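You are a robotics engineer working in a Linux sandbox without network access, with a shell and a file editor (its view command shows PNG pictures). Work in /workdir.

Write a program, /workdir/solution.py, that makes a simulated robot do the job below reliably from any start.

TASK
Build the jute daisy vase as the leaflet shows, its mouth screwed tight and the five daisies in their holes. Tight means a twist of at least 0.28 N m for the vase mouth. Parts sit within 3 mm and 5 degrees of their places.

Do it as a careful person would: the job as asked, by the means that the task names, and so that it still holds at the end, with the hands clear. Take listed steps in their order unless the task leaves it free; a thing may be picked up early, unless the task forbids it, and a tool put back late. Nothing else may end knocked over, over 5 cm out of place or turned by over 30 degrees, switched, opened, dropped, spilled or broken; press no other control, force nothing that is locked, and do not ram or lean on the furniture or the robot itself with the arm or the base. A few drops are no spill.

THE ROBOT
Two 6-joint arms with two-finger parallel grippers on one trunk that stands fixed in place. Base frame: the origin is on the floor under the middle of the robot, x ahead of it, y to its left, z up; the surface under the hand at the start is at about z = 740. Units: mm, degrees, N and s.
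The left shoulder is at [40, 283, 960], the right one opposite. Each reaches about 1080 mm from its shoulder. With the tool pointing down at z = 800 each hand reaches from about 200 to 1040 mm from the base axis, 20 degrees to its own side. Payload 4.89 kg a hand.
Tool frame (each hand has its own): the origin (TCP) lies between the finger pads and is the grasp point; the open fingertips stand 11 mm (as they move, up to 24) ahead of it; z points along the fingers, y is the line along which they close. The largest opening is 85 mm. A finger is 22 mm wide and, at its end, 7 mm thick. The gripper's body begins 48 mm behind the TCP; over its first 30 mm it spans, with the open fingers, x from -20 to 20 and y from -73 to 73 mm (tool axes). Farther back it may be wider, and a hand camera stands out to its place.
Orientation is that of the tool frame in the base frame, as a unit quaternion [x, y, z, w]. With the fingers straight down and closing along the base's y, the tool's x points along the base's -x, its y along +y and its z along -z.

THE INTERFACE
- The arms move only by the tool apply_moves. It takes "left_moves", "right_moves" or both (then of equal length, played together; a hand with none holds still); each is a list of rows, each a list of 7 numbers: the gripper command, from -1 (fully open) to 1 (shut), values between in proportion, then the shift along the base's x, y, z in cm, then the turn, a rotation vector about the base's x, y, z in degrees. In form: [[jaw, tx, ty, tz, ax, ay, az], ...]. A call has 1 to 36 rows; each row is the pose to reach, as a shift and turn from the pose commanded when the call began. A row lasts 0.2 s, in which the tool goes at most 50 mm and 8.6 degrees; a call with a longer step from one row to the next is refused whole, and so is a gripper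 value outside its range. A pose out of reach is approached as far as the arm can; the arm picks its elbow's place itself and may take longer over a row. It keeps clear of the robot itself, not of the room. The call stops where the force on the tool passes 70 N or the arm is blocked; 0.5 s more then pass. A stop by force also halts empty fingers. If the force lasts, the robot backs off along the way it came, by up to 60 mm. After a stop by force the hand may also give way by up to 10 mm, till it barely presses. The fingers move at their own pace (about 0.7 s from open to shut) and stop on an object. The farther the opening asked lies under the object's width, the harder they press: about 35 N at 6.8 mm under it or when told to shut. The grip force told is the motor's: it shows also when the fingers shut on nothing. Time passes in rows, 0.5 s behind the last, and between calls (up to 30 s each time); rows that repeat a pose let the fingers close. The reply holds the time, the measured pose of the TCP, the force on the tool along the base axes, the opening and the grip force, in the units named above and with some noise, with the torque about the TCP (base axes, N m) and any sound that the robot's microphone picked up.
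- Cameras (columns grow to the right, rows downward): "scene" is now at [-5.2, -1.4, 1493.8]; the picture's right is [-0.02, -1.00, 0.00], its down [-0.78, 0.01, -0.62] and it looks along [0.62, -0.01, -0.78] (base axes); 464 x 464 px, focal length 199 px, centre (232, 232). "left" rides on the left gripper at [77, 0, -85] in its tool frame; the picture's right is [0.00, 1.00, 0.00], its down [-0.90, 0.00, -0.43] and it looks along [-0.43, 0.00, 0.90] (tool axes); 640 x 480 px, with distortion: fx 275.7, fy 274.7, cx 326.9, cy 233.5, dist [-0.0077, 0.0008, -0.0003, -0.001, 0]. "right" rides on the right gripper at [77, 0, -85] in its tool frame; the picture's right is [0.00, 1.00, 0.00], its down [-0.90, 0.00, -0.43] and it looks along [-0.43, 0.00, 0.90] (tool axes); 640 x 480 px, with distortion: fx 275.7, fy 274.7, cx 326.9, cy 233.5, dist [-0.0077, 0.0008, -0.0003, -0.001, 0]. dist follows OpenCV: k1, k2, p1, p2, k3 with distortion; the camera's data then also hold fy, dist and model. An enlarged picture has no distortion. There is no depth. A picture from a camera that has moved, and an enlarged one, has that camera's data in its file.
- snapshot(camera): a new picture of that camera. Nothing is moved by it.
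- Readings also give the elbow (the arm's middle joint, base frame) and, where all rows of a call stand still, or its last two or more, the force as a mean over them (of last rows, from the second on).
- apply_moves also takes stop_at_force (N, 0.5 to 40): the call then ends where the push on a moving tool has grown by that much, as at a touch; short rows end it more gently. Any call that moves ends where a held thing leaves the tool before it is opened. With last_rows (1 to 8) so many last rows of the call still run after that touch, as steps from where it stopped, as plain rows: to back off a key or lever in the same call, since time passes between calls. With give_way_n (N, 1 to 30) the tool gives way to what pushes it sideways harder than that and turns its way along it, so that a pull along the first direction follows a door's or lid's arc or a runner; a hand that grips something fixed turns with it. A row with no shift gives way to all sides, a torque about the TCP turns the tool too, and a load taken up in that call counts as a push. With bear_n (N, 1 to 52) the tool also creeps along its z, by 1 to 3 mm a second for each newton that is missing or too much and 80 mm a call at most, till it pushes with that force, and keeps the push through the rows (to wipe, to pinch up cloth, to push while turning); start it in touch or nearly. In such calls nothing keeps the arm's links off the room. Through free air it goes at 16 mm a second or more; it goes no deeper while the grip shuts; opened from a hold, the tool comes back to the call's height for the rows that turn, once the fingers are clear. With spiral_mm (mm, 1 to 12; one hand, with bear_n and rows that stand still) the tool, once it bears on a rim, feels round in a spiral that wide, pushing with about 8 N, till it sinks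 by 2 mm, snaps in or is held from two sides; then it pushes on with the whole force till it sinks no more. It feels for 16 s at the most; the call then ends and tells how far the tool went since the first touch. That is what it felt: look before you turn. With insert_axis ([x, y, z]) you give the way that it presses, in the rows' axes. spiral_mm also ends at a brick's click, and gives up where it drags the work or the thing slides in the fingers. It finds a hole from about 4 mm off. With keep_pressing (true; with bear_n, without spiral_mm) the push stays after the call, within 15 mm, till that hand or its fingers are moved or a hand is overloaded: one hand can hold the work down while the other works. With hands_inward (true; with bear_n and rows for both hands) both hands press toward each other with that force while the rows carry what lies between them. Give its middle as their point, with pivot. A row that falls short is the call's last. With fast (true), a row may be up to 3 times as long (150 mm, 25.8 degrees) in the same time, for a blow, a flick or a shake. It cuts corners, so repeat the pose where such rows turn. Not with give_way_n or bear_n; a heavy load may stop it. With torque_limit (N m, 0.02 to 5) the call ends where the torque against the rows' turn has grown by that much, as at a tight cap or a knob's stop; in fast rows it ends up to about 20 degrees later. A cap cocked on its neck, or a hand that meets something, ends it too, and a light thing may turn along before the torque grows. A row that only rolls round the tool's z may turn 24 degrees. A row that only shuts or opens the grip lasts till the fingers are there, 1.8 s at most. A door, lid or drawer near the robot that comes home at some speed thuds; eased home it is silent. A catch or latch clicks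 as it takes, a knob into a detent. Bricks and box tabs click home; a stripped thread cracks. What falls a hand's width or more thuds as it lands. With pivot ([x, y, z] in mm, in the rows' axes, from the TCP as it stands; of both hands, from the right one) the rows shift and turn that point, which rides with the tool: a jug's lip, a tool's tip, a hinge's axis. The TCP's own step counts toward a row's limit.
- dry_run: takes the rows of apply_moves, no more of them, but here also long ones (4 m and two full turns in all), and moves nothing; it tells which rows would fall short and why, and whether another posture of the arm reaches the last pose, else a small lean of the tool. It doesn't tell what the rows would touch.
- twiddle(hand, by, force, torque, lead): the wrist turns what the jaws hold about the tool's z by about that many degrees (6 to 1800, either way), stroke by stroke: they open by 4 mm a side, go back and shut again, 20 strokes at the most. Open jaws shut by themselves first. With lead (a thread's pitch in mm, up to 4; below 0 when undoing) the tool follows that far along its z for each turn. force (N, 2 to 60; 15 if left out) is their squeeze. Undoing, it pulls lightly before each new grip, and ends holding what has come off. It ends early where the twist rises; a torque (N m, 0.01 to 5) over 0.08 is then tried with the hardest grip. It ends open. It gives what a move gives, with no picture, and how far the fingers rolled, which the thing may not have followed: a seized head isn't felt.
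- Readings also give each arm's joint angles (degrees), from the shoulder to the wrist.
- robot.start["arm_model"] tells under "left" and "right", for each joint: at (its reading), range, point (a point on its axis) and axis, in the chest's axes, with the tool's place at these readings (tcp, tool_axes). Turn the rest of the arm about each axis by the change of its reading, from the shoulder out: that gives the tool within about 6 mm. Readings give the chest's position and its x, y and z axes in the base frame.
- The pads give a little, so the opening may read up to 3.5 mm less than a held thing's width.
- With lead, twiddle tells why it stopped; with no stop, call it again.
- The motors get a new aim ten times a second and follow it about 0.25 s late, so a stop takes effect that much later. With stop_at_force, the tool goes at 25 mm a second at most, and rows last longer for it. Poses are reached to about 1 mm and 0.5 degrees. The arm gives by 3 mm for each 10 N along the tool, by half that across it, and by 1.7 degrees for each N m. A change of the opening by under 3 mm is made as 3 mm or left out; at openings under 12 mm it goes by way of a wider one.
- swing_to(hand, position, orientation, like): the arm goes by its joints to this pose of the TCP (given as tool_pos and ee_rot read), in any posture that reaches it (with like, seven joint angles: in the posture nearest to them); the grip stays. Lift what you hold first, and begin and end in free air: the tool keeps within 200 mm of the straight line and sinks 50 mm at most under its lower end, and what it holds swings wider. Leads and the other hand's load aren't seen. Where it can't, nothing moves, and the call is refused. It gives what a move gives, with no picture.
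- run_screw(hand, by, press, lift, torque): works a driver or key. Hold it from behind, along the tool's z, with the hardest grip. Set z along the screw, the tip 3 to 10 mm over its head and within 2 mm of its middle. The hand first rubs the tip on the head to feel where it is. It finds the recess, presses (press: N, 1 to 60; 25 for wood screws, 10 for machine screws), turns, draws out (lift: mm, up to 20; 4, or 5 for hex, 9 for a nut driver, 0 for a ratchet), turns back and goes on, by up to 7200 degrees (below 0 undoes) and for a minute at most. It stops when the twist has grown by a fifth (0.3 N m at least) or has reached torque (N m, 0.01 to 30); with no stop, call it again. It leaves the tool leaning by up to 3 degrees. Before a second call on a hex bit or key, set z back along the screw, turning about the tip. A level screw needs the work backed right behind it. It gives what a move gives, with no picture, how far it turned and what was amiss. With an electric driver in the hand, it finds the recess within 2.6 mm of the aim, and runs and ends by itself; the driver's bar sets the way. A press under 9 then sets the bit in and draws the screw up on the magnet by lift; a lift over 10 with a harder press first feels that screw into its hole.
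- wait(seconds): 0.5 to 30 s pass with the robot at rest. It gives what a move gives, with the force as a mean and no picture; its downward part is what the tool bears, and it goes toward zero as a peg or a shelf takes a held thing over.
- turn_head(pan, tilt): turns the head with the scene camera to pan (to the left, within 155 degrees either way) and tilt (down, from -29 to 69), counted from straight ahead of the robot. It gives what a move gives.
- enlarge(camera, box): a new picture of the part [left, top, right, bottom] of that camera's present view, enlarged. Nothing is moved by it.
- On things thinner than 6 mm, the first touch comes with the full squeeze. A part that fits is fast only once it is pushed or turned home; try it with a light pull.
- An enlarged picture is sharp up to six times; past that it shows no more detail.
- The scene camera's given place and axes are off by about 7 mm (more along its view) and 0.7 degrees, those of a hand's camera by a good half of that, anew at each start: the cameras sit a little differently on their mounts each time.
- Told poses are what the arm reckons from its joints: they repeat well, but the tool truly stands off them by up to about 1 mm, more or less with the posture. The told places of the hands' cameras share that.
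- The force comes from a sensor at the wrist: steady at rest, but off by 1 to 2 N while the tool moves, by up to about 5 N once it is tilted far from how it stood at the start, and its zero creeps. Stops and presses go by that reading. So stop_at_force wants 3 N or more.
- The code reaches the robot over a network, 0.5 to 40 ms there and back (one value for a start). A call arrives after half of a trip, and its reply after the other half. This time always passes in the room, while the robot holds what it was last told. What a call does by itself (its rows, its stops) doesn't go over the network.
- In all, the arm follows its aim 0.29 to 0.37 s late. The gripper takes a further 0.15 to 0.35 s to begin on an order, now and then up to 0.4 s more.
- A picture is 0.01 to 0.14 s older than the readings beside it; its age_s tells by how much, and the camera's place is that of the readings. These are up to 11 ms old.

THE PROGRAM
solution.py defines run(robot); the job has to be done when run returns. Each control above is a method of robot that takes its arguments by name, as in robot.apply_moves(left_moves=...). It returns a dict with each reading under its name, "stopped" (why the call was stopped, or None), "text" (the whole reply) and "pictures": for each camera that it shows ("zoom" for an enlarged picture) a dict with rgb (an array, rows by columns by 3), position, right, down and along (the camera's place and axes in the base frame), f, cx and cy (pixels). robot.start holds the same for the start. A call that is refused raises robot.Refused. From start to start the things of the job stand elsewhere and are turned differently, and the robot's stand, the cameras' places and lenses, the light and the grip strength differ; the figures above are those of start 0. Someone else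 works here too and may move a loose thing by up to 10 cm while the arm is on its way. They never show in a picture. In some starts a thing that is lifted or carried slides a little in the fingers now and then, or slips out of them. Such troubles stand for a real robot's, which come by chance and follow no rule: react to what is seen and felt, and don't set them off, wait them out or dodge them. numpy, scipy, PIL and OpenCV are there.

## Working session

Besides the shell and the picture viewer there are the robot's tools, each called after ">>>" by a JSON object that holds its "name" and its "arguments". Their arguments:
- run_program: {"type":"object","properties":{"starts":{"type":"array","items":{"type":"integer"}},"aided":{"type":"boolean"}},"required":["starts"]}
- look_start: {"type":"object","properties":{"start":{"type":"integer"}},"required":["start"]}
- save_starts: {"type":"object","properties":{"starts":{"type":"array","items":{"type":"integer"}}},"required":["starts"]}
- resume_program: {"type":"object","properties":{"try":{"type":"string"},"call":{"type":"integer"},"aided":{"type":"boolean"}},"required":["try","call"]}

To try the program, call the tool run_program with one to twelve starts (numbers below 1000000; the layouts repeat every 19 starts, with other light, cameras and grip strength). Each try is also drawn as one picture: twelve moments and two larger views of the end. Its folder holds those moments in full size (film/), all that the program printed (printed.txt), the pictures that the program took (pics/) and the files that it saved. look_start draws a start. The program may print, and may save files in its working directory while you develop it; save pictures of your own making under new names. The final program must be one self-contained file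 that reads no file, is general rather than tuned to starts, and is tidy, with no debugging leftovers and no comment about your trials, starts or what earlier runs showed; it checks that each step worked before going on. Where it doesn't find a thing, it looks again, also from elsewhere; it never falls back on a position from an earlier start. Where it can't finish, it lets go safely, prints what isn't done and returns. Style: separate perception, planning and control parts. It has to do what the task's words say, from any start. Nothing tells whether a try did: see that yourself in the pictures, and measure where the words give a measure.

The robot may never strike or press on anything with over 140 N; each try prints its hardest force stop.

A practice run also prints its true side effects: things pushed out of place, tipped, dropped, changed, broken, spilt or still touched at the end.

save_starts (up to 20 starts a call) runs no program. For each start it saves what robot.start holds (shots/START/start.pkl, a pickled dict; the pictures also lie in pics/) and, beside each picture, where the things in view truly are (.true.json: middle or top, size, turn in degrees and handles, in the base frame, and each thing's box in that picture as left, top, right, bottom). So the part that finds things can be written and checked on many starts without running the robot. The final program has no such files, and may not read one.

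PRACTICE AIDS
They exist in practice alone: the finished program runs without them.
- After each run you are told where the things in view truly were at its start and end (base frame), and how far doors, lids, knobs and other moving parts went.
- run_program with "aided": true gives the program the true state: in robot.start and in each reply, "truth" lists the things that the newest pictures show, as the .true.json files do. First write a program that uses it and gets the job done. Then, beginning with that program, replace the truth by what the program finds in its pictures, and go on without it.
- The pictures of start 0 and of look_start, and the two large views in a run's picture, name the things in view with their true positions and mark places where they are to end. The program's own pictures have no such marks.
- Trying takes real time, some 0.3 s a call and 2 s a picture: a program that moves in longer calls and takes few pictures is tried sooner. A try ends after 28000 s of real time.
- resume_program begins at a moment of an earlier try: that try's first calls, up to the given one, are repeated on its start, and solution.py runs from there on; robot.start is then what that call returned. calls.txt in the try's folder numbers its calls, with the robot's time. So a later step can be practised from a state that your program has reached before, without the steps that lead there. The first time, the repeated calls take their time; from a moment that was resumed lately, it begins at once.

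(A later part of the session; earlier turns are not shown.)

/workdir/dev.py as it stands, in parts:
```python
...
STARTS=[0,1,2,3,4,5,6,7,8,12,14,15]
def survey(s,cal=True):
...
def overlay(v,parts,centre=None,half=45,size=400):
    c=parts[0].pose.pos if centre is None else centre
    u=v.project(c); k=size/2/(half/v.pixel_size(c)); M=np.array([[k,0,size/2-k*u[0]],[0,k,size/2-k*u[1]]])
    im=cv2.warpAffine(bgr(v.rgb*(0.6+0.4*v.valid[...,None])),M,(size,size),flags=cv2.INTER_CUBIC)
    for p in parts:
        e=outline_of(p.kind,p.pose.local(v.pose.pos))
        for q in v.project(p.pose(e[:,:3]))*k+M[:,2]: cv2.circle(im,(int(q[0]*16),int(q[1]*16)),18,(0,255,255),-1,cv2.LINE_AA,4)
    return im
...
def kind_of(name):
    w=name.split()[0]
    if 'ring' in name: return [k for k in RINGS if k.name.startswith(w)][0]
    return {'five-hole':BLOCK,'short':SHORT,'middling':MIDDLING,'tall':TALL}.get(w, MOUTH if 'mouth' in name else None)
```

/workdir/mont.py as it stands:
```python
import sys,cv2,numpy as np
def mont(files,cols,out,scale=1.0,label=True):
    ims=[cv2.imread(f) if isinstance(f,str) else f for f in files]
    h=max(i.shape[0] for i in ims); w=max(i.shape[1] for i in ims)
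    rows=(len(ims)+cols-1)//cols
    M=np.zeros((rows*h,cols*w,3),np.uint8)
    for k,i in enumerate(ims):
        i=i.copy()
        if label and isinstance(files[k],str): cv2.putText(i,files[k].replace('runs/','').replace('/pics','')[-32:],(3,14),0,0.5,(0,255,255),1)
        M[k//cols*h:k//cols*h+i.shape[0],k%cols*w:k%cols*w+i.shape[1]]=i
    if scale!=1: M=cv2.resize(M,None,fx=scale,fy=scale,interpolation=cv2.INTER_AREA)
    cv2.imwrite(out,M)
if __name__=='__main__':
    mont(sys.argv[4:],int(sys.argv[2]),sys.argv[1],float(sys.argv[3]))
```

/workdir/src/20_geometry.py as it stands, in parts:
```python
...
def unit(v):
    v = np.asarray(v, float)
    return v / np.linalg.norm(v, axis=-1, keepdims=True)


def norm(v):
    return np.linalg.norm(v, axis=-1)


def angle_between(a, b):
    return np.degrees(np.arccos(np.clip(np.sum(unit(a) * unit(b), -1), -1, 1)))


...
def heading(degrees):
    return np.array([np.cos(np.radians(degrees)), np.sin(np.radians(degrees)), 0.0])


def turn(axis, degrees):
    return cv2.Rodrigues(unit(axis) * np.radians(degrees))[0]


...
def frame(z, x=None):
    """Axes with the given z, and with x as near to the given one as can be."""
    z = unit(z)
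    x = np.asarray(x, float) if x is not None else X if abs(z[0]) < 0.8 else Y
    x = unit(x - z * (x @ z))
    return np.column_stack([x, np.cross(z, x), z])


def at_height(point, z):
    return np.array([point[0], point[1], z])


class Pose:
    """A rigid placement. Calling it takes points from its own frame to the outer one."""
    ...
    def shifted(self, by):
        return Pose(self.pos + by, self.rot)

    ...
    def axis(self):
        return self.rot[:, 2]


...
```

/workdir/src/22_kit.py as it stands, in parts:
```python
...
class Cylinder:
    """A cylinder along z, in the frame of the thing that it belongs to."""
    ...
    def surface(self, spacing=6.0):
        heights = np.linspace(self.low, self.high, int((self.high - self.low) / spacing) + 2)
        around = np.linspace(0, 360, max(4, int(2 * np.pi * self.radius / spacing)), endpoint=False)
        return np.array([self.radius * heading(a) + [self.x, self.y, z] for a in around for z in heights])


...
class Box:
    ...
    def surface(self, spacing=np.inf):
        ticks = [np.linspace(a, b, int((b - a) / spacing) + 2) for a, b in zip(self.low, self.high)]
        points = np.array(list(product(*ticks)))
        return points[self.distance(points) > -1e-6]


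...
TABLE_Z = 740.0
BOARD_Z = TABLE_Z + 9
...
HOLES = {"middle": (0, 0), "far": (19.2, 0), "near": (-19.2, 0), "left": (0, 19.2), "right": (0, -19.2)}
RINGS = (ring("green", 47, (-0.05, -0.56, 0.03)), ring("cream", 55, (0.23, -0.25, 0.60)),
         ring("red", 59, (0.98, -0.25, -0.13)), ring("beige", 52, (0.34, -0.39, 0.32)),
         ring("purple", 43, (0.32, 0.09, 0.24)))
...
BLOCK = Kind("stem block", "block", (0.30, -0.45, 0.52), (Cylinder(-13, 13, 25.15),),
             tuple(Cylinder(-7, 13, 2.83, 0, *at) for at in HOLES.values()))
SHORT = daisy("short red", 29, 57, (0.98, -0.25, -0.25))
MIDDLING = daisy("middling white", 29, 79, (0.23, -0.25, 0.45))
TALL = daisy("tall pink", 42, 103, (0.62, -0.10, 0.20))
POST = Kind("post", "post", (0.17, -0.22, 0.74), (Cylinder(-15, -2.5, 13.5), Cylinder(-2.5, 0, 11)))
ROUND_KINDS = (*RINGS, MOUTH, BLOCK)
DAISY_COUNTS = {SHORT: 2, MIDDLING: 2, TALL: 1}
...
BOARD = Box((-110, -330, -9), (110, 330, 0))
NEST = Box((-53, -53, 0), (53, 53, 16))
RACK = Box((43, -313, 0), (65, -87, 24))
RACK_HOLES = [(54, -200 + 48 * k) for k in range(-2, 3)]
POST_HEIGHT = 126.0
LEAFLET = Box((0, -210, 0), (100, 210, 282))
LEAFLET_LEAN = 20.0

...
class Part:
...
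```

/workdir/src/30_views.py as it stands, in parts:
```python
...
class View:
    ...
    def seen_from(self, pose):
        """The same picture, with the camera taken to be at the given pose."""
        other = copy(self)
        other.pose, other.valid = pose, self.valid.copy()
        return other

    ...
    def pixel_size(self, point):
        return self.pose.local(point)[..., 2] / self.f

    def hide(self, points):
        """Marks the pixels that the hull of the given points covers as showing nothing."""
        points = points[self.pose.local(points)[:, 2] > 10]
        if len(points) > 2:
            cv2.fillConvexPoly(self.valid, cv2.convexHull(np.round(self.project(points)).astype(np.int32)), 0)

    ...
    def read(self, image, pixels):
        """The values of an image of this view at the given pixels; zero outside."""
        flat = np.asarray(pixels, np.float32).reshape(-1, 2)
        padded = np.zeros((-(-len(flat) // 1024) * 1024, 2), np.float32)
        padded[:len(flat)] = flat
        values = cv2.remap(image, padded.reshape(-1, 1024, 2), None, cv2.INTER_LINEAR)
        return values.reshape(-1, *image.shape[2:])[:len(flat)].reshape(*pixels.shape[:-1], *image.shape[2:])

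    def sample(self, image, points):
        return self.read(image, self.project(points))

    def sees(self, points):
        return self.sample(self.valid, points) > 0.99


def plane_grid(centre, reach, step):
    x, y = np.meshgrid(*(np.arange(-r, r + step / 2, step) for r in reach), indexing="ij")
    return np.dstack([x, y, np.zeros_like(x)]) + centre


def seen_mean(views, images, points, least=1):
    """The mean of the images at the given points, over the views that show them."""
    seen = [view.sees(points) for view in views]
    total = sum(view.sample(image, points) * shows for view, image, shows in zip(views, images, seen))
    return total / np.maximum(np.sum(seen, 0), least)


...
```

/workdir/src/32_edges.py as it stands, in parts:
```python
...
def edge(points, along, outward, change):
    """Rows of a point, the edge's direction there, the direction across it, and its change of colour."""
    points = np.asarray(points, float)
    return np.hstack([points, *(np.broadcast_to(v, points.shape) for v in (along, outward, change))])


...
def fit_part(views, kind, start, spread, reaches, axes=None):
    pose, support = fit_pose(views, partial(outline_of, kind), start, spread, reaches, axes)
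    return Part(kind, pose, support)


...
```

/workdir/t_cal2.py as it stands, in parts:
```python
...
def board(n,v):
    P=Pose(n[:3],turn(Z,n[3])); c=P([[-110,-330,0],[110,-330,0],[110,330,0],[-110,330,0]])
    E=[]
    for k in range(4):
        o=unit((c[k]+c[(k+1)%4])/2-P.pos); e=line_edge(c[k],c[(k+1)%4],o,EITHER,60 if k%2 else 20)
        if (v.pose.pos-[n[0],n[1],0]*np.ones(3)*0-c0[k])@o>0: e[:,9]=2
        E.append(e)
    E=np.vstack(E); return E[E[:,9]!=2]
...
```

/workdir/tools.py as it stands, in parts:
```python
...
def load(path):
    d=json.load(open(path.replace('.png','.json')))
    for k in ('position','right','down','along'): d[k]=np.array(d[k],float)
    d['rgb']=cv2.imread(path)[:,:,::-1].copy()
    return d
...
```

```bash
cd /workdir && cat > src/24_world.py <<'E'
@dataclass(eq=False)
class World:
    """What the robot knows of the table: the fixtures, the loose parts and the parts built in."""
    board: Pose
    post: Pose
    leaflet: Pose = None
    loose: list = field(default_factory=list)
    built: list = field(default_factory=list)

    def ground(self, points):
        """The height of the board or the table under the points."""
        return np.where(np.all(np.abs(self.board.local(points)[..., :2]) < BOARD.high[:2], -1), BOARD_Z, TABLE_Z)

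    def fixture_distance(self, points):
        local = self.board.local(points)
        distances = [points[..., 2] - TABLE_Z, BOARD.distance(local), NEST.distance(local), RACK.distance(local),
                     Cylinder(-POST_HEIGHT, 0, 14).distance(self.post.local(points))]
        if self.leaflet is not None:
            face = self.leaflet @ Pose(rot=turn(Y, LEAFLET_LEAN))
            distances += [LEAFLET.distance(face.local(points)), WALL_BEHIND_LEAFLET - self.leaflet.local(points)[..., 0]]
        return np.min(distances, 0)

    def distance(self, points, without=()):
        """How far the points are from the nearest thing."""
        return np.min([self.fixture_distance(points),
                       *(part.distance(points) for part in self.loose + self.built if part not in without)], 0)


E
sed -i 's/^LEAFLET_LEAN = 20.0/LEAFLET_LEAN = 20.0\nWALL_BEHIND_LEAFLET = 140.0/' src/22_kit.py
cat > src/36_parts.py <<'E'
# ======================================================================================
# Perception: finding the loose parts
# ======================================================================================

COARSE_TO_FINE = (7, 5, 3.5, 2.5, 1.5, 1)


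def tint_miss(views, kind, points):
    """How unlike the kind's colour the given points look, in standard deviations."""
    tints = [np.median(view.camera.tint(view.sample(view.rgb, points[seen])), 0)
             for view in views for seen in [view.sees(points)] if seen.mean() > 0.5]
    spread = np.array([0.06 + 0.1 * abs(kind.tint[0] - 0.2), 0.07, 0.25]) * (1.6 if kind.shape == "daisy" else 1)
    return float(np.median(norm((np.array(tints) - kind.tint) / spread))) if tints else 9.0


def face_points(part):
    """Points that show the part's own colour."""
    kind = part.kind
    radius = {"ring": (kind.radius + 12.3) / 2, "mouth": 27.6, "block": 11, "daisy": kind.radius - 4}[kind.shape]
    z = 0 if kind.shape == "daisy" else kind.top
    return part.pose([radius * heading(a) + z * Z for a in range(0, 360, 20)])


def rated(views, part):
    return Part(part.kind, part.pose, part.score - 0.08 * max(tint_miss(views, part.kind, face_points(part)) - 1.5, 0))


def peaks(scores, apart, least):
    rows, cols = np.nonzero((scores == ndimage.maximum_filter(scores, apart)) & (scores > least))
    return sorted(zip(rows, cols), key=lambda at: -scores[at])


def round_spots(views, world, centre, reach):
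    """Places that edges run round on all sides, the clearest first."""
    step = 1.25
    grid = plane_grid(at_height(centre, BOARD_Z + 16), np.add(reach, 35), step)
    total, count = np.zeros(grid.shape[:2], complex), np.zeros(grid.shape[:2])
    for view in views:
        flat = cv2.GaussianBlur(np.log(view.sample(view.rgb, grid) + 20), (0, 0), 1.0)
        twice = np.sum((np.gradient(flat, axis=0) + 1j * np.gradient(flat, axis=1)) ** 2, 2)
        seen = cv2.erode(view.sees(grid).astype(np.uint8), np.ones((7, 7)))
        total, count = total + seen * twice / (np.abs(twice) + 0.04 ** 2), count + seen
    total /= np.maximum(count, 1)
    cells = plane_grid(np.zeros(3), (30, 30), step)
    bearing, away = np.arctan2(cells[..., 1], cells[..., 0]), norm(cells)
    sectors = []
    for k in range(6):
        mask = (away > 12) & (away < 31) & (np.floor(bearing / np.pi * 3) % 6 == k)
        sectors.append(sum(cv2.filter2D(layer, -1, mask * wave(2 * bearing) / mask.sum())
                           for layer, wave in ((total.real.copy(), np.cos), (total.imag.copy(), np.sin))))
    scores = np.sort(sectors, 0)[:4].mean(0) * (world.fixture_distance(grid) > 5)
    return [grid[at] for at in peaks(scores, 25, 0.06)[:22]]


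def resting_poses(world, kind, spot):
    """The ways in which a round part may stand at a spot: level, or leaning off the board's edge."""
    local = world.board.local(spot)
    beyond = np.abs(local[:2]) - BOARD.high[:2]
    side = np.argmax(beyond)
    outward = world.board.rot[:, side] * np.sign(local[side])
    if beyond[side] < 8:
        yield Pose(at_height(spot, BOARD_Z - kind.bottom))
    if beyond[side] > 12:
        yield Pose(at_height(spot, TABLE_Z - kind.bottom))
    if -6 < beyond[side] < 32:
        for lean in (11, 23):
            yield Pose(at_height(spot, TABLE_Z + 5.5 - kind.bottom), turn(np.cross(Z, outward), lean))


def spun_onto_holes(views, pose):
    """The block's pose, turned about its axis so that the outer holes lie on the dark spots."""
    options = [pose @ Pose(rot=turn(Z, spin)) for spin in range(0, 90, 3)]
    holes = np.array([option([[*at, BLOCK.top] for at in HOLES.values()]) for option in options])
    shades = [cv2.GaussianBlur(view.rgb.mean(2), (0, 0), 1.2 / max(view.pixel_size(pose.pos), 0.1)) for view in views]
    return options[np.argmin(seen_mean(views, shades, holes).sum(1))]


def fit_round(views, kind, start):
    if kind is BLOCK:
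        rough = fit_part(views, replace(BLOCK, bores=()), start, [5, 5, 2, 4, 4, 0], COARSE_TO_FINE[:4])
        return fit_part(views, kind, spun_onto_holes(views, rough.pose), [2, 2, 2, 3, 3, 5], COARSE_TO_FINE[3:])
    return fit_part(views, kind, start, [5, 5, 2, 4, 4, 0], COARSE_TO_FINE)


def showing(views, point, most=4):
    """The views that show a point best."""
    return sorted((view for view in views if view.sees(point[None])[0]), key=lambda v: norm(v.pose.pos - point))[:most]


def round_candidates(views, world, kinds, centre, reach):
    for spot in round_spots(views, world, centre, reach):
        near = showing(views, spot)
        for kind in kinds if len(near) > 1 else ():
            for start in resting_poses(world, kind, spot):
                if tint_miss(near, kind, face_points(Part(kind, start))) < 4.5:
                    yield rated(near, fit_round(near, kind, start))


def greenness(view):
    tint = view.camera.tint(cv2.GaussianBlur(view.rgb, (0, 0), 0.8)).astype(np.float32)
    return np.clip(np.minimum(0.30 - tint[..., 0], -0.15 - tint[..., 1]) / 0.2, 0, 1)


def stem_lines(views, world, centre, reach, ignored):
    """The ends of the straight runs of points that are green in the views."""
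    images = [greenness(view) for view in views]
    grid = plane_grid(at_height(centre, 0), reach, 2.0).reshape(-1, 3)
    wide = [cv2.dilate(image, np.ones((3, 3))) for image in images]
    points = []
    for z in np.arange(TABLE_Z + 1, BOARD_Z + 105, 2.0):
        level = grid + z * Z
        level = level[seen_mean(views, wide, level, 2) > 0.55]
        points.append(level[seen_mean(views, images, level, 2) > 0.55] if len(level) else level)
    points = np.vstack(points)
    points = points[np.all([world.fixture_distance(points) > -1, *(p.distance(points) > 4 for p in ignored)], 0)]
    rng = np.random.default_rng(0)
    for _ in range(10):
        if len(points) < 12:
            return
        weights = seen_mean(views, images, points, 2) ** 2
        firsts = points[rng.choice(len(points), 150, p=weights / weights.sum())]
        apart = norm(firsts[:, None] - points)
        seconds = points[np.argmax(((apart > 14) & (apart < 60)) * weights * rng.random(apart.shape), 1)]
        ways = unit(seconds - firsts + 1e-6)
        on_line = (norm(np.cross(points - firsts[:, None], ways[:, None])) < 2.8) & (apart < 95)
        best = np.argmax(on_line @ weights)
        run = points[on_line[best]]
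        middle = run.mean(0)
        way = np.linalg.svd(run - middle, full_matrices=False)[2][0]
        low, high = np.percentile((run - middle) @ way, [1, 99])
        if high - low > 14:
            yield middle + low * way, middle + high * way
        along = np.clip((points - middle) @ way, low, high)
        points = points[norm(points - middle - along[:, None] * way) > 9]


def fit_daisy(views, kind, start):
    return rated(views, fit_part(views, kind, start, [3, 3, 5, 4, 4, 0], COARSE_TO_FINE[1:]))


def daisy_candidates(views, world, kinds, centre, reach, ignored):
    starts = [(kind, Pose(world.board([*hole, 2 - kind.bottom]))) for hole in RACK_HOLES for kind in kinds]
    for ends in stem_lines(views, world, centre, reach, ignored):
        for (tip, neck), kind in product((ends, ends[::-1]), kinds):
            up = unit(neck - tip)
            heads = [tip - up * (kind.bottom + 1), neck + 6 * up]
            if norm(heads[0] - tip) > norm(heads[1] - tip) - 12:
                starts += [(kind, Pose(head, frame(up))) for head in heads[:1 + (norm(heads[0] - heads[1]) > 5)]]
    for kind, start in starts:
        near = showing(views, start.pos, 5)
        if len(near) > 1 and tint_miss(near, kind, face_points(Part(kind, start))) < 4:
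            yield fit_daisy(near, kind, start)


def choose(candidates, wanted, least=0.35):
    """The best of the candidates that don't overlap, no more of a kind than wanted."""
    wanted, chosen = list(wanted), []
    for part in sorted(candidates, key=lambda p: -p.score):
        core = part.pose([0 * Z, 0.6 * part.kind.bottom * Z])
        if part.score > least and part.kind in wanted and all(other.distance(core).min() > 1.5 for other in chosen):
            wanted.remove(part.kind)
            chosen.append(part)
    return chosen


def find_parts(views, world, wanted, centre, reach):
    """Those of the wanted kinds that the views show within reach of the centre."""
    rounds = [kind for kind in ROUND_KINDS if kind in wanted]
    daisies = [kind for kind in DAISY_COUNTS if kind in wanted]
    found = choose(round_candidates(views, world, rounds, centre, reach), wanted) if rounds else []
    if daisies:
        found += choose(daisy_candidates(views, world, daisies, centre, reach, found + world.built), wanted)
    return found


E
cat >> dev.py <<'E'
def world_of(s,V):
    bp,br,lp,lr,c=pickle.load(open('/workdir/fix.pkl','rb'))[s]
    for v in V: v.camera.blue=c[v.camera.name]
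    b=Pose(bp,br); return World(b,b.shifted(Z*POST_HEIGHT),Pose(lp,lr))
ALL=[*ROUND_KINDS,SHORT,SHORT,MIDDLING,MIDDLING,TALL]
def middle(p): return p.pose((p.kind.top+p.kind.bottom)/2*Z)
E
cat > t_det.py <<'E'
from dev import *
from multiprocessing import Pool
cv2.setNumThreads(1)
def one(s):
    V,T,B,S=survey(s); w=world_of(s,V); t0=time.time(); c=w.board([20,0,0]); R=(190,490)
    C=list(round_candidates(V,w,ROUND_KINDS,c,R)); t1=time.time(); found=choose(C,ALL)
    D=list(daisy_candidates(V,w,list(DAISY_COUNTS),c,R,found)); found+=choose(D,ALL); t2=time.time()
    out=f'{s}: n {len(C)} {len(D)} t {t1-t0:.0f} {t2-t1:.0f} |'
    TT=[(kind_of(t['name']),np.array(t['centre']),t['tilt']) for t in T if kind_of(t['name'])]
    for k,c,tilt in TT:
        m=[p for p in found if p.kind==k and norm(middle(p)-c)<15]
        if not m: out+=f' MISS {k.name} {c} {tilt} {sorted([(round(p.score,2),p.kind.name[:5],round(norm(middle(p)-c))) for p in C+D if norm(middle(p)-c)<25])[-3:]}'; continue
        e=norm(middle(m[0])-c); a=abs(angle_between(m[0].pose.axis,Z)-tilt)
        out+=f' {k.name[:3]} {m[0].score:.2f}'+(f'(e{e:.1f} a{a:.0f})' if e>2.5 or a>4 else '')
    F=[p for p in C+D if not any(p.kind==k and norm(middle(p)-c)<25 for k,c,_ in TT)]
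    out+=' | false '+str([(p.kind.name[:5],round(p.score,2)) for p in sorted(F,key=lambda p:-p.score)[:3]])
    pickle.dump([(p.kind.name,p.pose.pos,p.pose.rot) for p in found],open(f'runs/011_start{s}/found.pkl','wb'))
    return out
with Pool(2) as P:
    for o in P.imap(one,[int(a) for a in sys.argv[1:]] or STARTS): print(o)
E
OMP_NUM_THREADS=1 OPENBLAS_NUM_THREADS=1 python3 t_det.py
```

```text
0: n 40 80 t 5 10 | gre 0.71 cre 0.67 red 0.79 bei 0.83 pur 0.75 ste 0.80 sho 0.72 sho 0.39(e4.5 a12) mid 0.57 mid 0.79 tal 0.49(e3.0 a2) vas 0.68 | false [('cream', np.float64(0.55)), ('beige', np.float64(0.36)), ('middl', np.float64(0.35))]
1: n 74 78 t 8 9 | gre 0.76 cre 0.77 red 0.82 bei 0.77 pur 0.73 ste 0.87 sho 0.74 sho 0.79 mid 0.82 mid 0.84 tal 0.78 vas 0.71 | false [('short', np.float64(0.62)), ('cream', np.float64(0.52)), ('tall ', np.float64(0.41))]
2: n 35 73 t 4 9 | gre 0.77 cre 0.77 red 0.76 bei 0.81 pur 0.69 ste 0.94 sho 0.76 sho 0.81 mid 0.77 mid 0.80 tal 0.75 vas 0.65 | false [('cream', np.float64(0.5)), ('beige', np.float64(0.49)), ('middl', np.float64(0.44))]
3: n 70 76 t 8 9 | gre 0.75 cre 0.62 red 0.80 bei 0.79 pur 0.82 ste 0.87 sho 0.73 sho 0.74 mid 0.73 mid 0.84 tal 0.82 vas 0.66 | false [('cream', np.float64(0.57)), ('middl', np.float64(0.5)), ('middl', np.float64(0.49))]
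4: n 55 69 t 6 8 | gre 0.78 cre 0.71 red 0.72 bei 0.80 pur 0.73 ste 0.95 MISS short red daisy [ 737. -193.  754.] 64 [(np.float64(0.2), 'short', 8), (np.float64(0.23), 'short', 21), (np.float64(0.26), 'short', 6)] sho 0.75 mid 0.81 mid 0.79 tal 0.70 vas 0.68 | false [('cream', np.float64(0.55)), ('vase ', np.float64(0.45)), ('beige', np.float64(0.45))]
5: n 49 70 t 6 8 | gre 0.78 cre 0.80 red 0.83 bei 0.75 pur 0.71 ste 0.92 sho 0.77 sho 0.75 mid 0.70 mid 0.83 tal 0.80 vas 0.72 | false [('short', np.float64(0.58)), ('cream', np.float64(0.54)), ('short', np.float64(0.45))]
6: n 42 78 t 5 8 | gre 0.77 cre 0.73 red 0.59 bei 0.73 pur 0.64 ste 0.96 sho 0.81 sho 0.77 mid 0.86 mid 0.83 tal 0.53(e4.9 a9) vas 0.76 | false [('short', np.float64(0.6)), ('cream', np.float64(0.44)), ('middl', np.float64(0.4))]
7: n 26 62 t 3 8 | gre 0.83 cre 0.76 red 0.81 bei 0.80 pur 0.72 ste 0.94 sho 0.80 sho 0.79 mid 0.68(e2.9 a4) mid 0.85 tal 0.72 vas 0.80 | false [('cream', np.float64(0.54)), ('tall ', np.float64(0.37)), ('beige', np.float64(0.36))]
8: n 46 73 t 5 9 | gre 0.78 cre 0.69 red 0.83 bei 0.82 pur 0.61 ste 0.68 sho 0.74 sho 0.40(e4.8 a16) mid 0.69 mid 0.78 tal 0.73 vas 0.63 | false [('cream', np.float64(0.55)), ('middl', np.float64(0.53)), ('beige', np.float64(0.43))]
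12: n 32 56 t 4 8 | gre 0.74 cre 0.64 red 0.78 bei 0.77 pur 0.63(e1.4 a5) ste 0.87 MISS short red daisy [ 724. -170.  764.] 90 [(np.float64(0.38), 'tall ', 21)] sho 0.77 mid 0.67 MISS middling white daisy [ 836. -151.  753.] 87 [(np.float64(0.23), 'tall ', 19), (np.float64(0.29), 'tall ', 3), (np.float64(0.38), 'tall ', 11)] tal 0.72 vas 0.73 | false [('cream', np.float64(0.55)), ('tall ', np.float64(0.38)), ('tall ', np.float64(0.38))]
14: n 63 72 t 7 8 | gre 0.78 cre 0.81 red 0.76 bei 0.78 pur 0.82 ste 0.82 sho 0.80 sho 0.51 mid 0.78 mid 0.81 tal 0.54 vas 0.61 | false [('beige', np.float64(0.52)), ('cream', np.float64(0.52)), ('beige', np.float64(0.42))]
15: n 90 84 t 10 8 | gre 0.74 cre 0.73 red 0.77 bei 0.78 pur 0.75 ste 0.82 sho 0.72 sho 0.53(e3.1 a4) mid 0.66 mid 0.76 tal 0.74 vas 0.71 | false [('short', np.float64(0.56)), ('cream', np.float64(0.53)), ('beige', np.float64(0.43))]
```

```bash
cd /workdir && cat > t_det2.py <<'E'
from dev import *
ims=[]
for s,c in ((4,[737,-193,754]),(12,[724,-170,764]),(12,[836,-151,753]),(0,[771,28,764]),(8,None)):
    V,T,B,S=survey(s); w=world_of(s,V)
    if c is None:
        c=[t['centre'] for t in T if 'short' in t['name']][1]
    c=np.array(c,float)
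    K={k.name:k for k in ALL}; F=[Part(K[n],Pose(p,r)) for n,p,r in pickle.load(open(f'runs/011_start{s}/found.pkl','rb'))]
    vs=showing(V,c,5); print(s,len(vs))
    ims+=[overlay(v,F,c,60,300) for v in vs]+[np.zeros((300,300,3),np.uint8)]*(5-len(vs))
grid(ims,5)
V,T,B,S=survey(0); w=world_of(0,V)
for p in round_candidates(V,w,[RINGS[1]],w.board.pos,(190,490)): print(p.pose.pos,p.score)
E
python3 t_det2.py
```

```text
4 4
12 4
12 4
0 5
8 5
[702.93 185.06 757.95] 0.6693963408945929
[769.87 263.11 757.47] 0.5433746770155742
[ 570.73 -190.98  763.86] 0.3109089857062804
[ 570.99 -190.64  763.36] 0.3118832697191579
[ 571.83 -189.12  761.22] 0.30640294387806316
[840.67  -3.41 747.93] 0.1916056861828891
[847.61 112.31 750.02] 0.19787173276671877
[ 705.42 -248.67  756.99] 0.017255841337728506
[866.77 361.98 748.33] 0.20963629740912532
[860.86 325.57 751.67] 0.23083426269156815
```

View /workdir/m1.png

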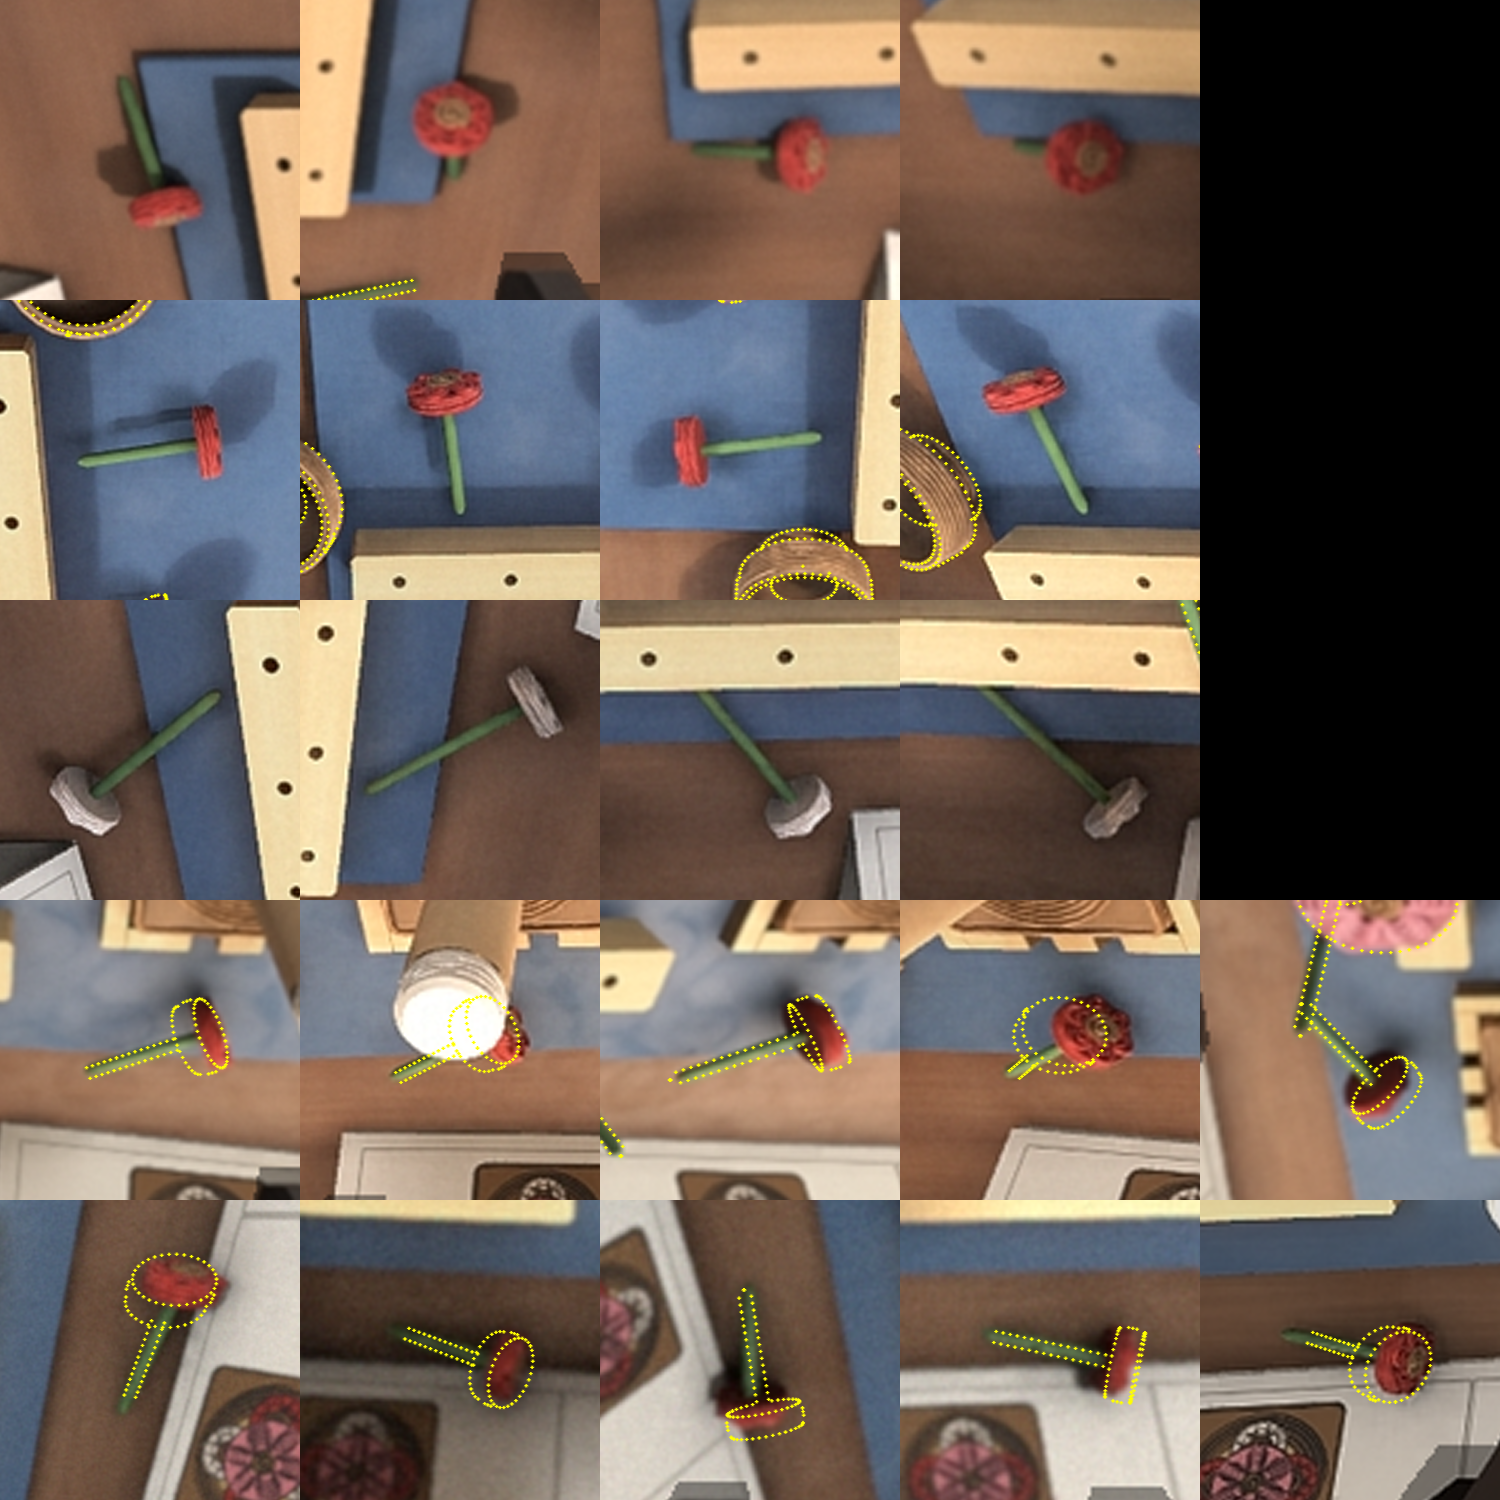

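```bash
cd /workdir && cat > t_det3.py <<'E'
from dev import *
K={k.name:k for k in ALL}; D={}
for s in STARTS:
    V,T,B,S=survey(s); w=world_of(s,V)
    F=[Part(K[n],Pose(p,r)) for n,p,r in pickle.load(open(f'runs/011_start{s}/found.pkl','rb'))]
    for p in F:
        if p.kind.shape!='daisy' or min(norm(middle(p)-t['centre']) for t in T if kind_of(t['name'])==p.kind)>3: continue
        for v in showing(V,p.pose.pos,5):
            D.setdefault(p.kind.name,[]).append(np.median(v.camera.tint(v.sample(v.rgb,face_points(p))),0))
            q=p.pose(np.linspace(p.kind.bottom+5,p.kind.bottom+25,8)[:,None]*Z)
            D.setdefault('stem',[]).append(np.median(v.camera.tint(v.sample(cv2.GaussianBlur(v.rgb,(0,0),.8),q)),0))
    if s in (12,4):
        for a,b in stem_lines(V,w,w.board([20,0,0]),(190,490),[p for p in F if p.kind.shape!='daisy']): print(s,a,b,norm(a-b))
for k,v in D.items(): v=np.array(v); print(k.ljust(22),len(v),'med',np.median(v,0),'sd',v.std(0),'lo',np.percentile(v,5,0),'hi',np.percentile(v,95,0))
E
python3 t_det3.py
```

```text
4 [732.67  54.21 753.26] [781.34   5.13 752.86] 69.11743689106213
4 [ 733.78 -278.01  739.53] [ 675.72 -283.02  753.1 ] 59.828967590446204
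4 [620.58  29.37 751.75] [624.16 -46.76 766.78] 77.67922009489413
4 [674.5  377.08 772.09] [644.41 379.41 799.4 ] 40.69938225498975
4 [639.24 366.75 803.5 ] [639.42 382.49 772.64] 34.641403262605216
4 [ 745.74 -213.8   740.16] [ 732.17 -193.31  763.1 ] 33.62178099781601
4 [771.64 222.58 758.99] [771.   221.35 795.1 ] 36.14111158651529
4 [635.36 365.39 775.25] [669.7  365.19 773.14] 34.407080146316794
4 [639.64 394.34 773.59] [673.96 388.03 775.13] 34.935702879886264
4 [653.65 378.05 775.94] [635.82 344.57 825.08] 62.073099778426254
12 [727.45 -79.01 772.05] [812.18 -63.53 778.12] 86.34617397257553
12 [815.33  82.56 752.72] [860.17  33.35 753.03] 66.57372142683333
12 [ 795.45 -181.12  750.8 ] [ 862.43 -134.48  750.87] 81.61616834754548
12 [ 708.37 -171.63  761.09] [ 794.46 -157.76  760.86] 87.19011474215925
12 [759.22 -21.74 757.9 ] [755.47  21.79 764.64] 44.209090589023184
12 [ 884.94 -379.85  814.15] [ 856.29 -322.31  853.75] 75.50238407130281
12 [654.9  299.75 770.35] [638.83 299.09 806.01] 39.12256999838959
12 [ 788.89 -202.52  777.64] [770.33 -24.69 804.54] 180.80666142960774
12 [621.28 307.81 771.26] [629.69 275.09 774.31] 33.92277129410279
12 [ 601.25 -150.83  776.55] [ 622.26 -118.31  784.61] 39.54469109986792
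middling white daisy   104 med [ 0.23 -0.22  0.29] sd [0.05 0.04 0.3 ] lo [ 0.17 -0.26 -0.35] hi [ 0.27 -0.12  0.6 ]
stem                   242 med [-0.07 -0.5  -0.18] sd [0.15 0.09 0.62] lo [-0.14 -0.58 -0.82] hi [ 0.31 -0.26  0.18]
short red daisy        89 med [ 1.02 -0.24 -0.41] sd [0.14 0.03 0.3 ] lo [ 0.92 -0.27 -1.05] hi [ 1.1  -0.17 -0.18]
tall pink daisy        49 med [ 0.64 -0.08 -0.06] sd [0.12 0.04 0.37] lo [ 0.31 -0.14 -0.78] hi [ 0.7  -0.01  0.46]
```

```bash
cd /workdir && python3 - <<'E'
p='/workdir/src/36_parts.py'; s=open(p).read()
a=s.index('def tint_miss'); b=s.index('def peaks')
s=s[:a]+'''def tint_miss(views, part):
    """How unlike its kind's colour the top of a round part looks, in standard deviations."""
    kind = part.kind
    radius = {"ring": (kind.radius + 12.3) / 2, "mouth": 27.6, "block": 11}[kind.shape]
    points = part.pose([radius * heading(a) + kind.top * Z for a in range(0, 360, 20)])
    tints = [np.median(view.camera.tint(view.sample(view.rgb, points[seen])), 0)
             for view in views for seen in [view.sees(points)] if seen.mean() > 0.5]
    spread = [0.06 + 0.1 * abs(kind.tint[0] - 0.2), 0.07, 0.25]
    return float(np.median(norm((np.array(tints) - kind.tint) / spread))) if tints else 9.0


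'''+s[b:]
s=s.replace('''                if tint_miss(near, kind, face_points(Part(kind, start))) < 4.5:
                    yield rated(near, fit_round(near, kind, start))''','''                if tint_miss(near, Part(kind, start)) < 4.5:
                    part = fit_round(near, kind, start)
                    part.score -= 0.1 * max(tint_miss(near, part) - 1.2, 0)
                    yield part''')
a=s.index('def greenness'); b=s.index('def choose')
s=s[:a]+'''@lru_cache(maxsize=48)
def likeness(view, kind=None):
    """For each pixel, how much it has the colour of this kind's head, or without a kind, of a stem."""
    tint = view.camera.tint(cv2.GaussianBlur(view.rgb, (0, 0), 0.8)).astype(np.float32)
    if kind is None:
        return np.clip(np.minimum(0.30 - tint[..., 0], -0.15 - tint[..., 1]) / 0.2, 0, 1)
    spread = [0.06 + 0.22 * abs(kind.tint[0] - 0.2), 0.09, 0.8]
    return np.exp(-np.sum(((tint - kind.tint) / spread) ** 2, -1) / 2).astype(np.float32)


def stem_lines(views, world, centre, reach):
    """The ends of the straight runs of points that are green in the views."""
    images = [likeness(view) for view in views]
    grid = plane_grid(at_height(centre, 0), reach, 2.0).reshape(-1, 3)
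    points = np.vstack([(grid + z * Z)[seen_mean(views, images, grid + z * Z, 2) > 0.48]
                        for z in np.arange(TABLE_Z + 1, BOARD_Z + 100, 2.0)])
    points = points[world.distance(points) > -1]
    weights = seen_mean(views, images, points, 2) ** 4 if len(points) else None
    rng = np.random.default_rng(0)
    for _ in range(12):
        if len(points) < 10:
            return
        firsts = points[rng.choice(len(points), 200, p=weights / weights.sum())]
        apart = norm(firsts[:, None] - points)
        seconds = points[np.argmax(((apart > 12) & (apart < 50)) * weights * rng.random(apart.shape), 1)]
        runs = []
        for first, way in zip(firsts, unit(seconds - firsts + 1e-6)):
            on_line = np.nonzero(norm(np.cross(points - first, way)) < 2.8)[0]
            on_line = on_line[np.argsort(points[on_line] @ way)]
            runs += np.split(on_line, np.nonzero(np.diff(points[on_line] @ way) > 7)[0] + 1)
        run = points[max(runs, key=lambda indices: weights[indices].sum())]
        middle = run.mean(0)
        way = np.linalg.svd(run - middle, full_matrices=False)[2][0]
        low, high = np.percentile((run - middle) @ way, [1, 99])
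        if high - low > 12:
            yield middle + low * way, middle + high * way
        along = np.clip((points - middle) @ way, low - 6, high + 6)
        rest = norm(points - middle - along[:, None] * way) > 8
        points, weights = points[rest], weights[rest]


def daisy_match(views, kind, heads, ups):
    """How well the colours in the views suit a daisy at each of the given heads and directions."""
    across = unit(np.cross(ups, [0.3, 0.5, 0.8]))
    around = np.array([heading(a) for a in range(0, 360, 30)])
    rim = (kind.radius - 1.8) * (around[:, :1] * across[:, None] + around[:, 1:2] * np.cross(ups, across)[:, None])
    petals = heads[:, None] + rim + np.resize([3, -3], (12, 1)) * ups[:, None]
    depths = np.append(np.linspace(-9, kind.bottom + 2.5, 12), kind.bottom - np.array([2.5, 5]))
    stems = heads[:, None] + depths[:, None] * ups[:, None]
    green, weight = 0, 0
    for view in views:
        sight = unit(view.pose.pos - stems)
        behind = np.sum((heads[:, None] - stems) * sight, -1) > 0
        hidden = behind & (norm(np.cross(heads[:, None] - stems, sight)) < kind.radius)
        shown = view.sees(stems) & ~hidden
        green, weight = green + shown * view.sample(likeness(view), stems), weight + shown
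    stem = green[:, :12].sum(1) / np.maximum(weight[:, :12].sum(1), 6)
    overrun = green[:, 12:].sum(1) / np.maximum(weight[:, 12:].sum(1), 2)
    head = seen_mean(views, [likeness(view, kind) for view in views], petals, 2).mean(1)
    return np.sqrt(head * np.maximum(stem - 0.2 * overrun, 0))


def settle_daisy(views, kind, start, spread=4.0):
    """The pose near the start whose colours suit a daisy best."""
    rng = np.random.default_rng(0)
    ends = np.array([start.pos, start(kind.bottom * Z)])
    for size in spread * np.array([1, 0.8, 0.6, 0.4, 0.25]):
        slide = rng.normal(0, size, (200, 1, 1)) * start.axis
        tries = ends + rng.normal(0, size, (200, 2, 3)) * 0.7 + slide
        scores = daisy_match(views, kind, tries[:, 0], unit(tries[:, 0] - tries[:, 1]))
        ends = tries[np.argsort(scores)[-10:]].mean(0)
    return Part(kind, Pose(ends[0], frame(ends[0] - ends[1])), scores.max())


def fit_daisy(views, rough):
    part = fit_part(views, rough.kind, rough.pose, [2, 2, 2, 3, 3, 0], COARSE_TO_FINE[2:])
    part.score = np.sqrt(part.score * daisy_match(views, part.kind, part.pose.pos[None], part.pose.axis[None])[0])
    return part


def daisy_candidates(views, world, kinds, centre, reach):
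    starts = [Part(kind, Pose(world.board([*hole, 2 - kind.bottom]))) for hole in RACK_HOLES for kind in kinds]
    for ends in stem_lines(views, world, centre, reach):
        for (tip, neck), kind in product((ends, ends[::-1]), kinds):
            up = unit(neck - tip)
            heads = [tip - up * (kind.bottom + 1), neck + 6 * up]
            if norm(heads[0] - tip) > norm(heads[1] - tip) - 15:
                starts += [Part(kind, Pose(head, frame(up))) for head in heads[:1 + (norm(heads[0] - heads[1]) > 6)]]
    for start in starts:
        near = showing(views, start.pose.pos, 5)
        if len(near) > 1 and daisy_match(near, start.kind, start.pose.pos[None], start.pose.axis[None])[0] > 0.1:
            rough = settle_daisy(near, start.kind, start.pose)
            if rough.score > 0.35:
                yield fit_daisy(near, rough)


'''+s[b:]
a=s.index('def find_parts')
s=s[:a]+'''def without(views, hulls):
    """Copies of the views in which the given things are blanked out."""
    copies = [view.seen_from(view.pose) for view in views]
    for view, hull in product(copies, hulls):
        view.hide(hull)
    return copies


def find_parts(views, world, wanted, centre, reach):
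    """Those of the wanted kinds that the views show within reach of the centre."""
    rounds = [kind for kind in ROUND_KINDS if kind in wanted]
    daisies = [kind for kind in DAISY_COUNTS if kind in wanted]
    world = replace(world, loose=[part for part in world.loose if part.kind not in wanted])
    post = world.post(Cylinder(-POST_HEIGHT + 20, 0, 15).surface())
    views = without(views, [post, *(part.pose(body.surface()) for part in world.built for body in part.kind.bodies)])
    found = choose(round_candidates(views, world, rounds, centre, reach), wanted) if rounds else []
    if daisies:
        world.loose += found
        green = [part.pose(Cylinder(-11, 11, part.kind.radius + 2).surface()) for part in world.loose
                 if part.kind is RINGS[0]]
        found += choose(daisy_candidates(without(views, green), world, daisies, centre, reach), wanted)
    return found


'''
open(p,'w').write(s)
p='/workdir/src/22_kit.py'; s=open(p).read()
s=s.replace("(0.98, -0.25, -0.25))","(1.02, -0.24, -0.40))").replace("(0.23, -0.25, 0.45))","(0.22, -0.21, 0.30))").replace("(0.62, -0.10, 0.20))","(0.64, -0.08, 0.00))")
open(p,'w').write(s)
E
cat > t_det.py <<'E'
from dev import *
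from multiprocessing import Pool
cv2.setNumThreads(1)
_choose=choose; C=[]
def choose(c,w,**k):
    c=list(c); C.extend(c); return _choose(c,w,**k)
def one(s):
    C.clear(); V,T,B,S=survey(s); w=world_of(s,V); t0=time.time()
    found=find_parts(V,w,ALL,w.board([20,0,0]),(190,490))
    out=f'{s}: n {len(C)} t {time.time()-t0:.0f} |'
    TT=[(kind_of(t['name']),np.array(t['centre']),t['tilt']) for t in T if kind_of(t['name'])]
    for k,c,tilt in TT:
        m=[p for p in found if p.kind==k and norm(middle(p)-c)<15]
        if not m: out+=f' MISS {k.name} {c} {tilt} {sorted([(round(float(p.score),2),p.kind.name[:5],round(norm(middle(p)-c))) for p in C if norm(middle(p)-c)<25])[-3:]}'; continue
        e=norm(middle(m[0])-c); a=abs(angle_between(m[0].pose.axis,Z)-tilt)
        out+=f' {k.name[:3]} {m[0].score:.2f}'+(f'(e{e:.1f} a{a:.0f})' if e>2.5 or a>4 else '')
    F=[p for p in C if not any(p.kind==k and norm(middle(p)-c)<25 for k,c,_ in TT)]
    out+=' | false '+' '.join(f'{p.kind.name[:5]} {p.score:.2f}' for p in sorted(F,key=lambda p:-p.score)[:3])
    pickle.dump([(p.kind.name,p.pose.pos,p.pose.rot) for p in found],open(f'runs/011_start{s}/found.pkl','wb'))
    return out
with Pool(2) as P:
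    for o in P.imap(one,[int(a) for a in sys.argv[1:]] or STARTS): print(o)
E
export OMP_NUM_THREADS=1 OPENBLAS_NUM_THREADS=1; python3 t_det.py
```

```text
0: n 0 t 12 | gre 0.71 cre 0.61 red 0.79 bei 0.83 pur 0.74 ste 0.76 sho 0.75 sho 0.64 mid 0.57 mid 0.73 tal 0.51(e3.0 a2) vas 0.68 | false 
1: n 0 t 14 | gre 0.76 cre 0.76 red 0.82 bei 0.77 pur 0.73 ste 0.87 sho 0.72 sho 0.75 mid 0.79 mid 0.86 tal 0.78 vas 0.71 | false 
2: n 0 t 11 | gre 0.77 cre 0.83 red 0.76 bei 0.81 pur 0.69 ste 0.94 sho 0.75 sho 0.78 mid 0.82 mid 0.78 tal 0.76 vas 0.65 | false 
3: n 0 t 17 | gre 0.75 cre 0.62 red 0.80 bei 0.79 pur 0.82 ste 0.87 sho 0.68 sho 0.66 mid 0.76 mid 0.83 tal 0.81 vas 0.66 | false 
4: n 0 t 11 | gre 0.78 cre 0.71 red 0.72 bei 0.81 pur 0.73 ste 0.95 sho 0.74 sho 0.75 mid 0.80 mid 0.82 tal 0.83 vas 0.68 | false 
5: n 0 t 12 | gre 0.78 cre 0.80 red 0.83 bei 0.78 pur 0.71 ste 0.90 sho 0.73 sho 0.68 mid 0.82 mid 0.82 tal 0.77 vas 0.72 | false 
6: n 0 t 12 | gre 0.76 cre 0.73 red 0.59 bei 0.73 pur 0.63 ste 0.96 sho 0.78 sho 0.72 mid 0.87 mid 0.81 tal 0.80(e2.9 a0) vas 0.76 | false 
7: n 0 t 11 | gre 0.83 cre 0.74 red 0.81 bei 0.80 pur 0.72 ste 0.94 sho 0.78 sho 0.72 mid 0.81 mid 0.84 tal 0.76 vas 0.80 | false 
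8: n 0 t 11 | gre 0.78 cre 0.65 red 0.83 bei 0.82 pur 0.61 ste 0.63 sho 0.68 sho 0.65 mid 0.70 mid 0.68 tal 0.72 vas 0.64 | false 
12: n 0 t 11 | gre 0.74 cre 0.61 red 0.78 bei 0.77 pur 0.63(e1.4 a5) ste 0.84 sho 0.72 sho 0.72 mid 0.76 mid 0.79 tal 0.74 vas 0.73 | false 
14: n 0 t 12 | gre 0.78 cre 0.81 red 0.76 bei 0.84 pur 0.82 ste 0.82 sho 0.75 MISS short red daisy [ 779. -149.  780.] 1 [] mid 0.82 mid 0.81 tal 0.59 vas 0.61 | false 
15: n 0 t 15 | gre 0.74 cre 0.78 red 0.77 bei 0.78 pur 0.75 ste 0.82 sho 0.76 sho 0.40(e2.7 a3) mid 0.66 mid 0.75 tal 0.80 vas 0.71 | false 
```

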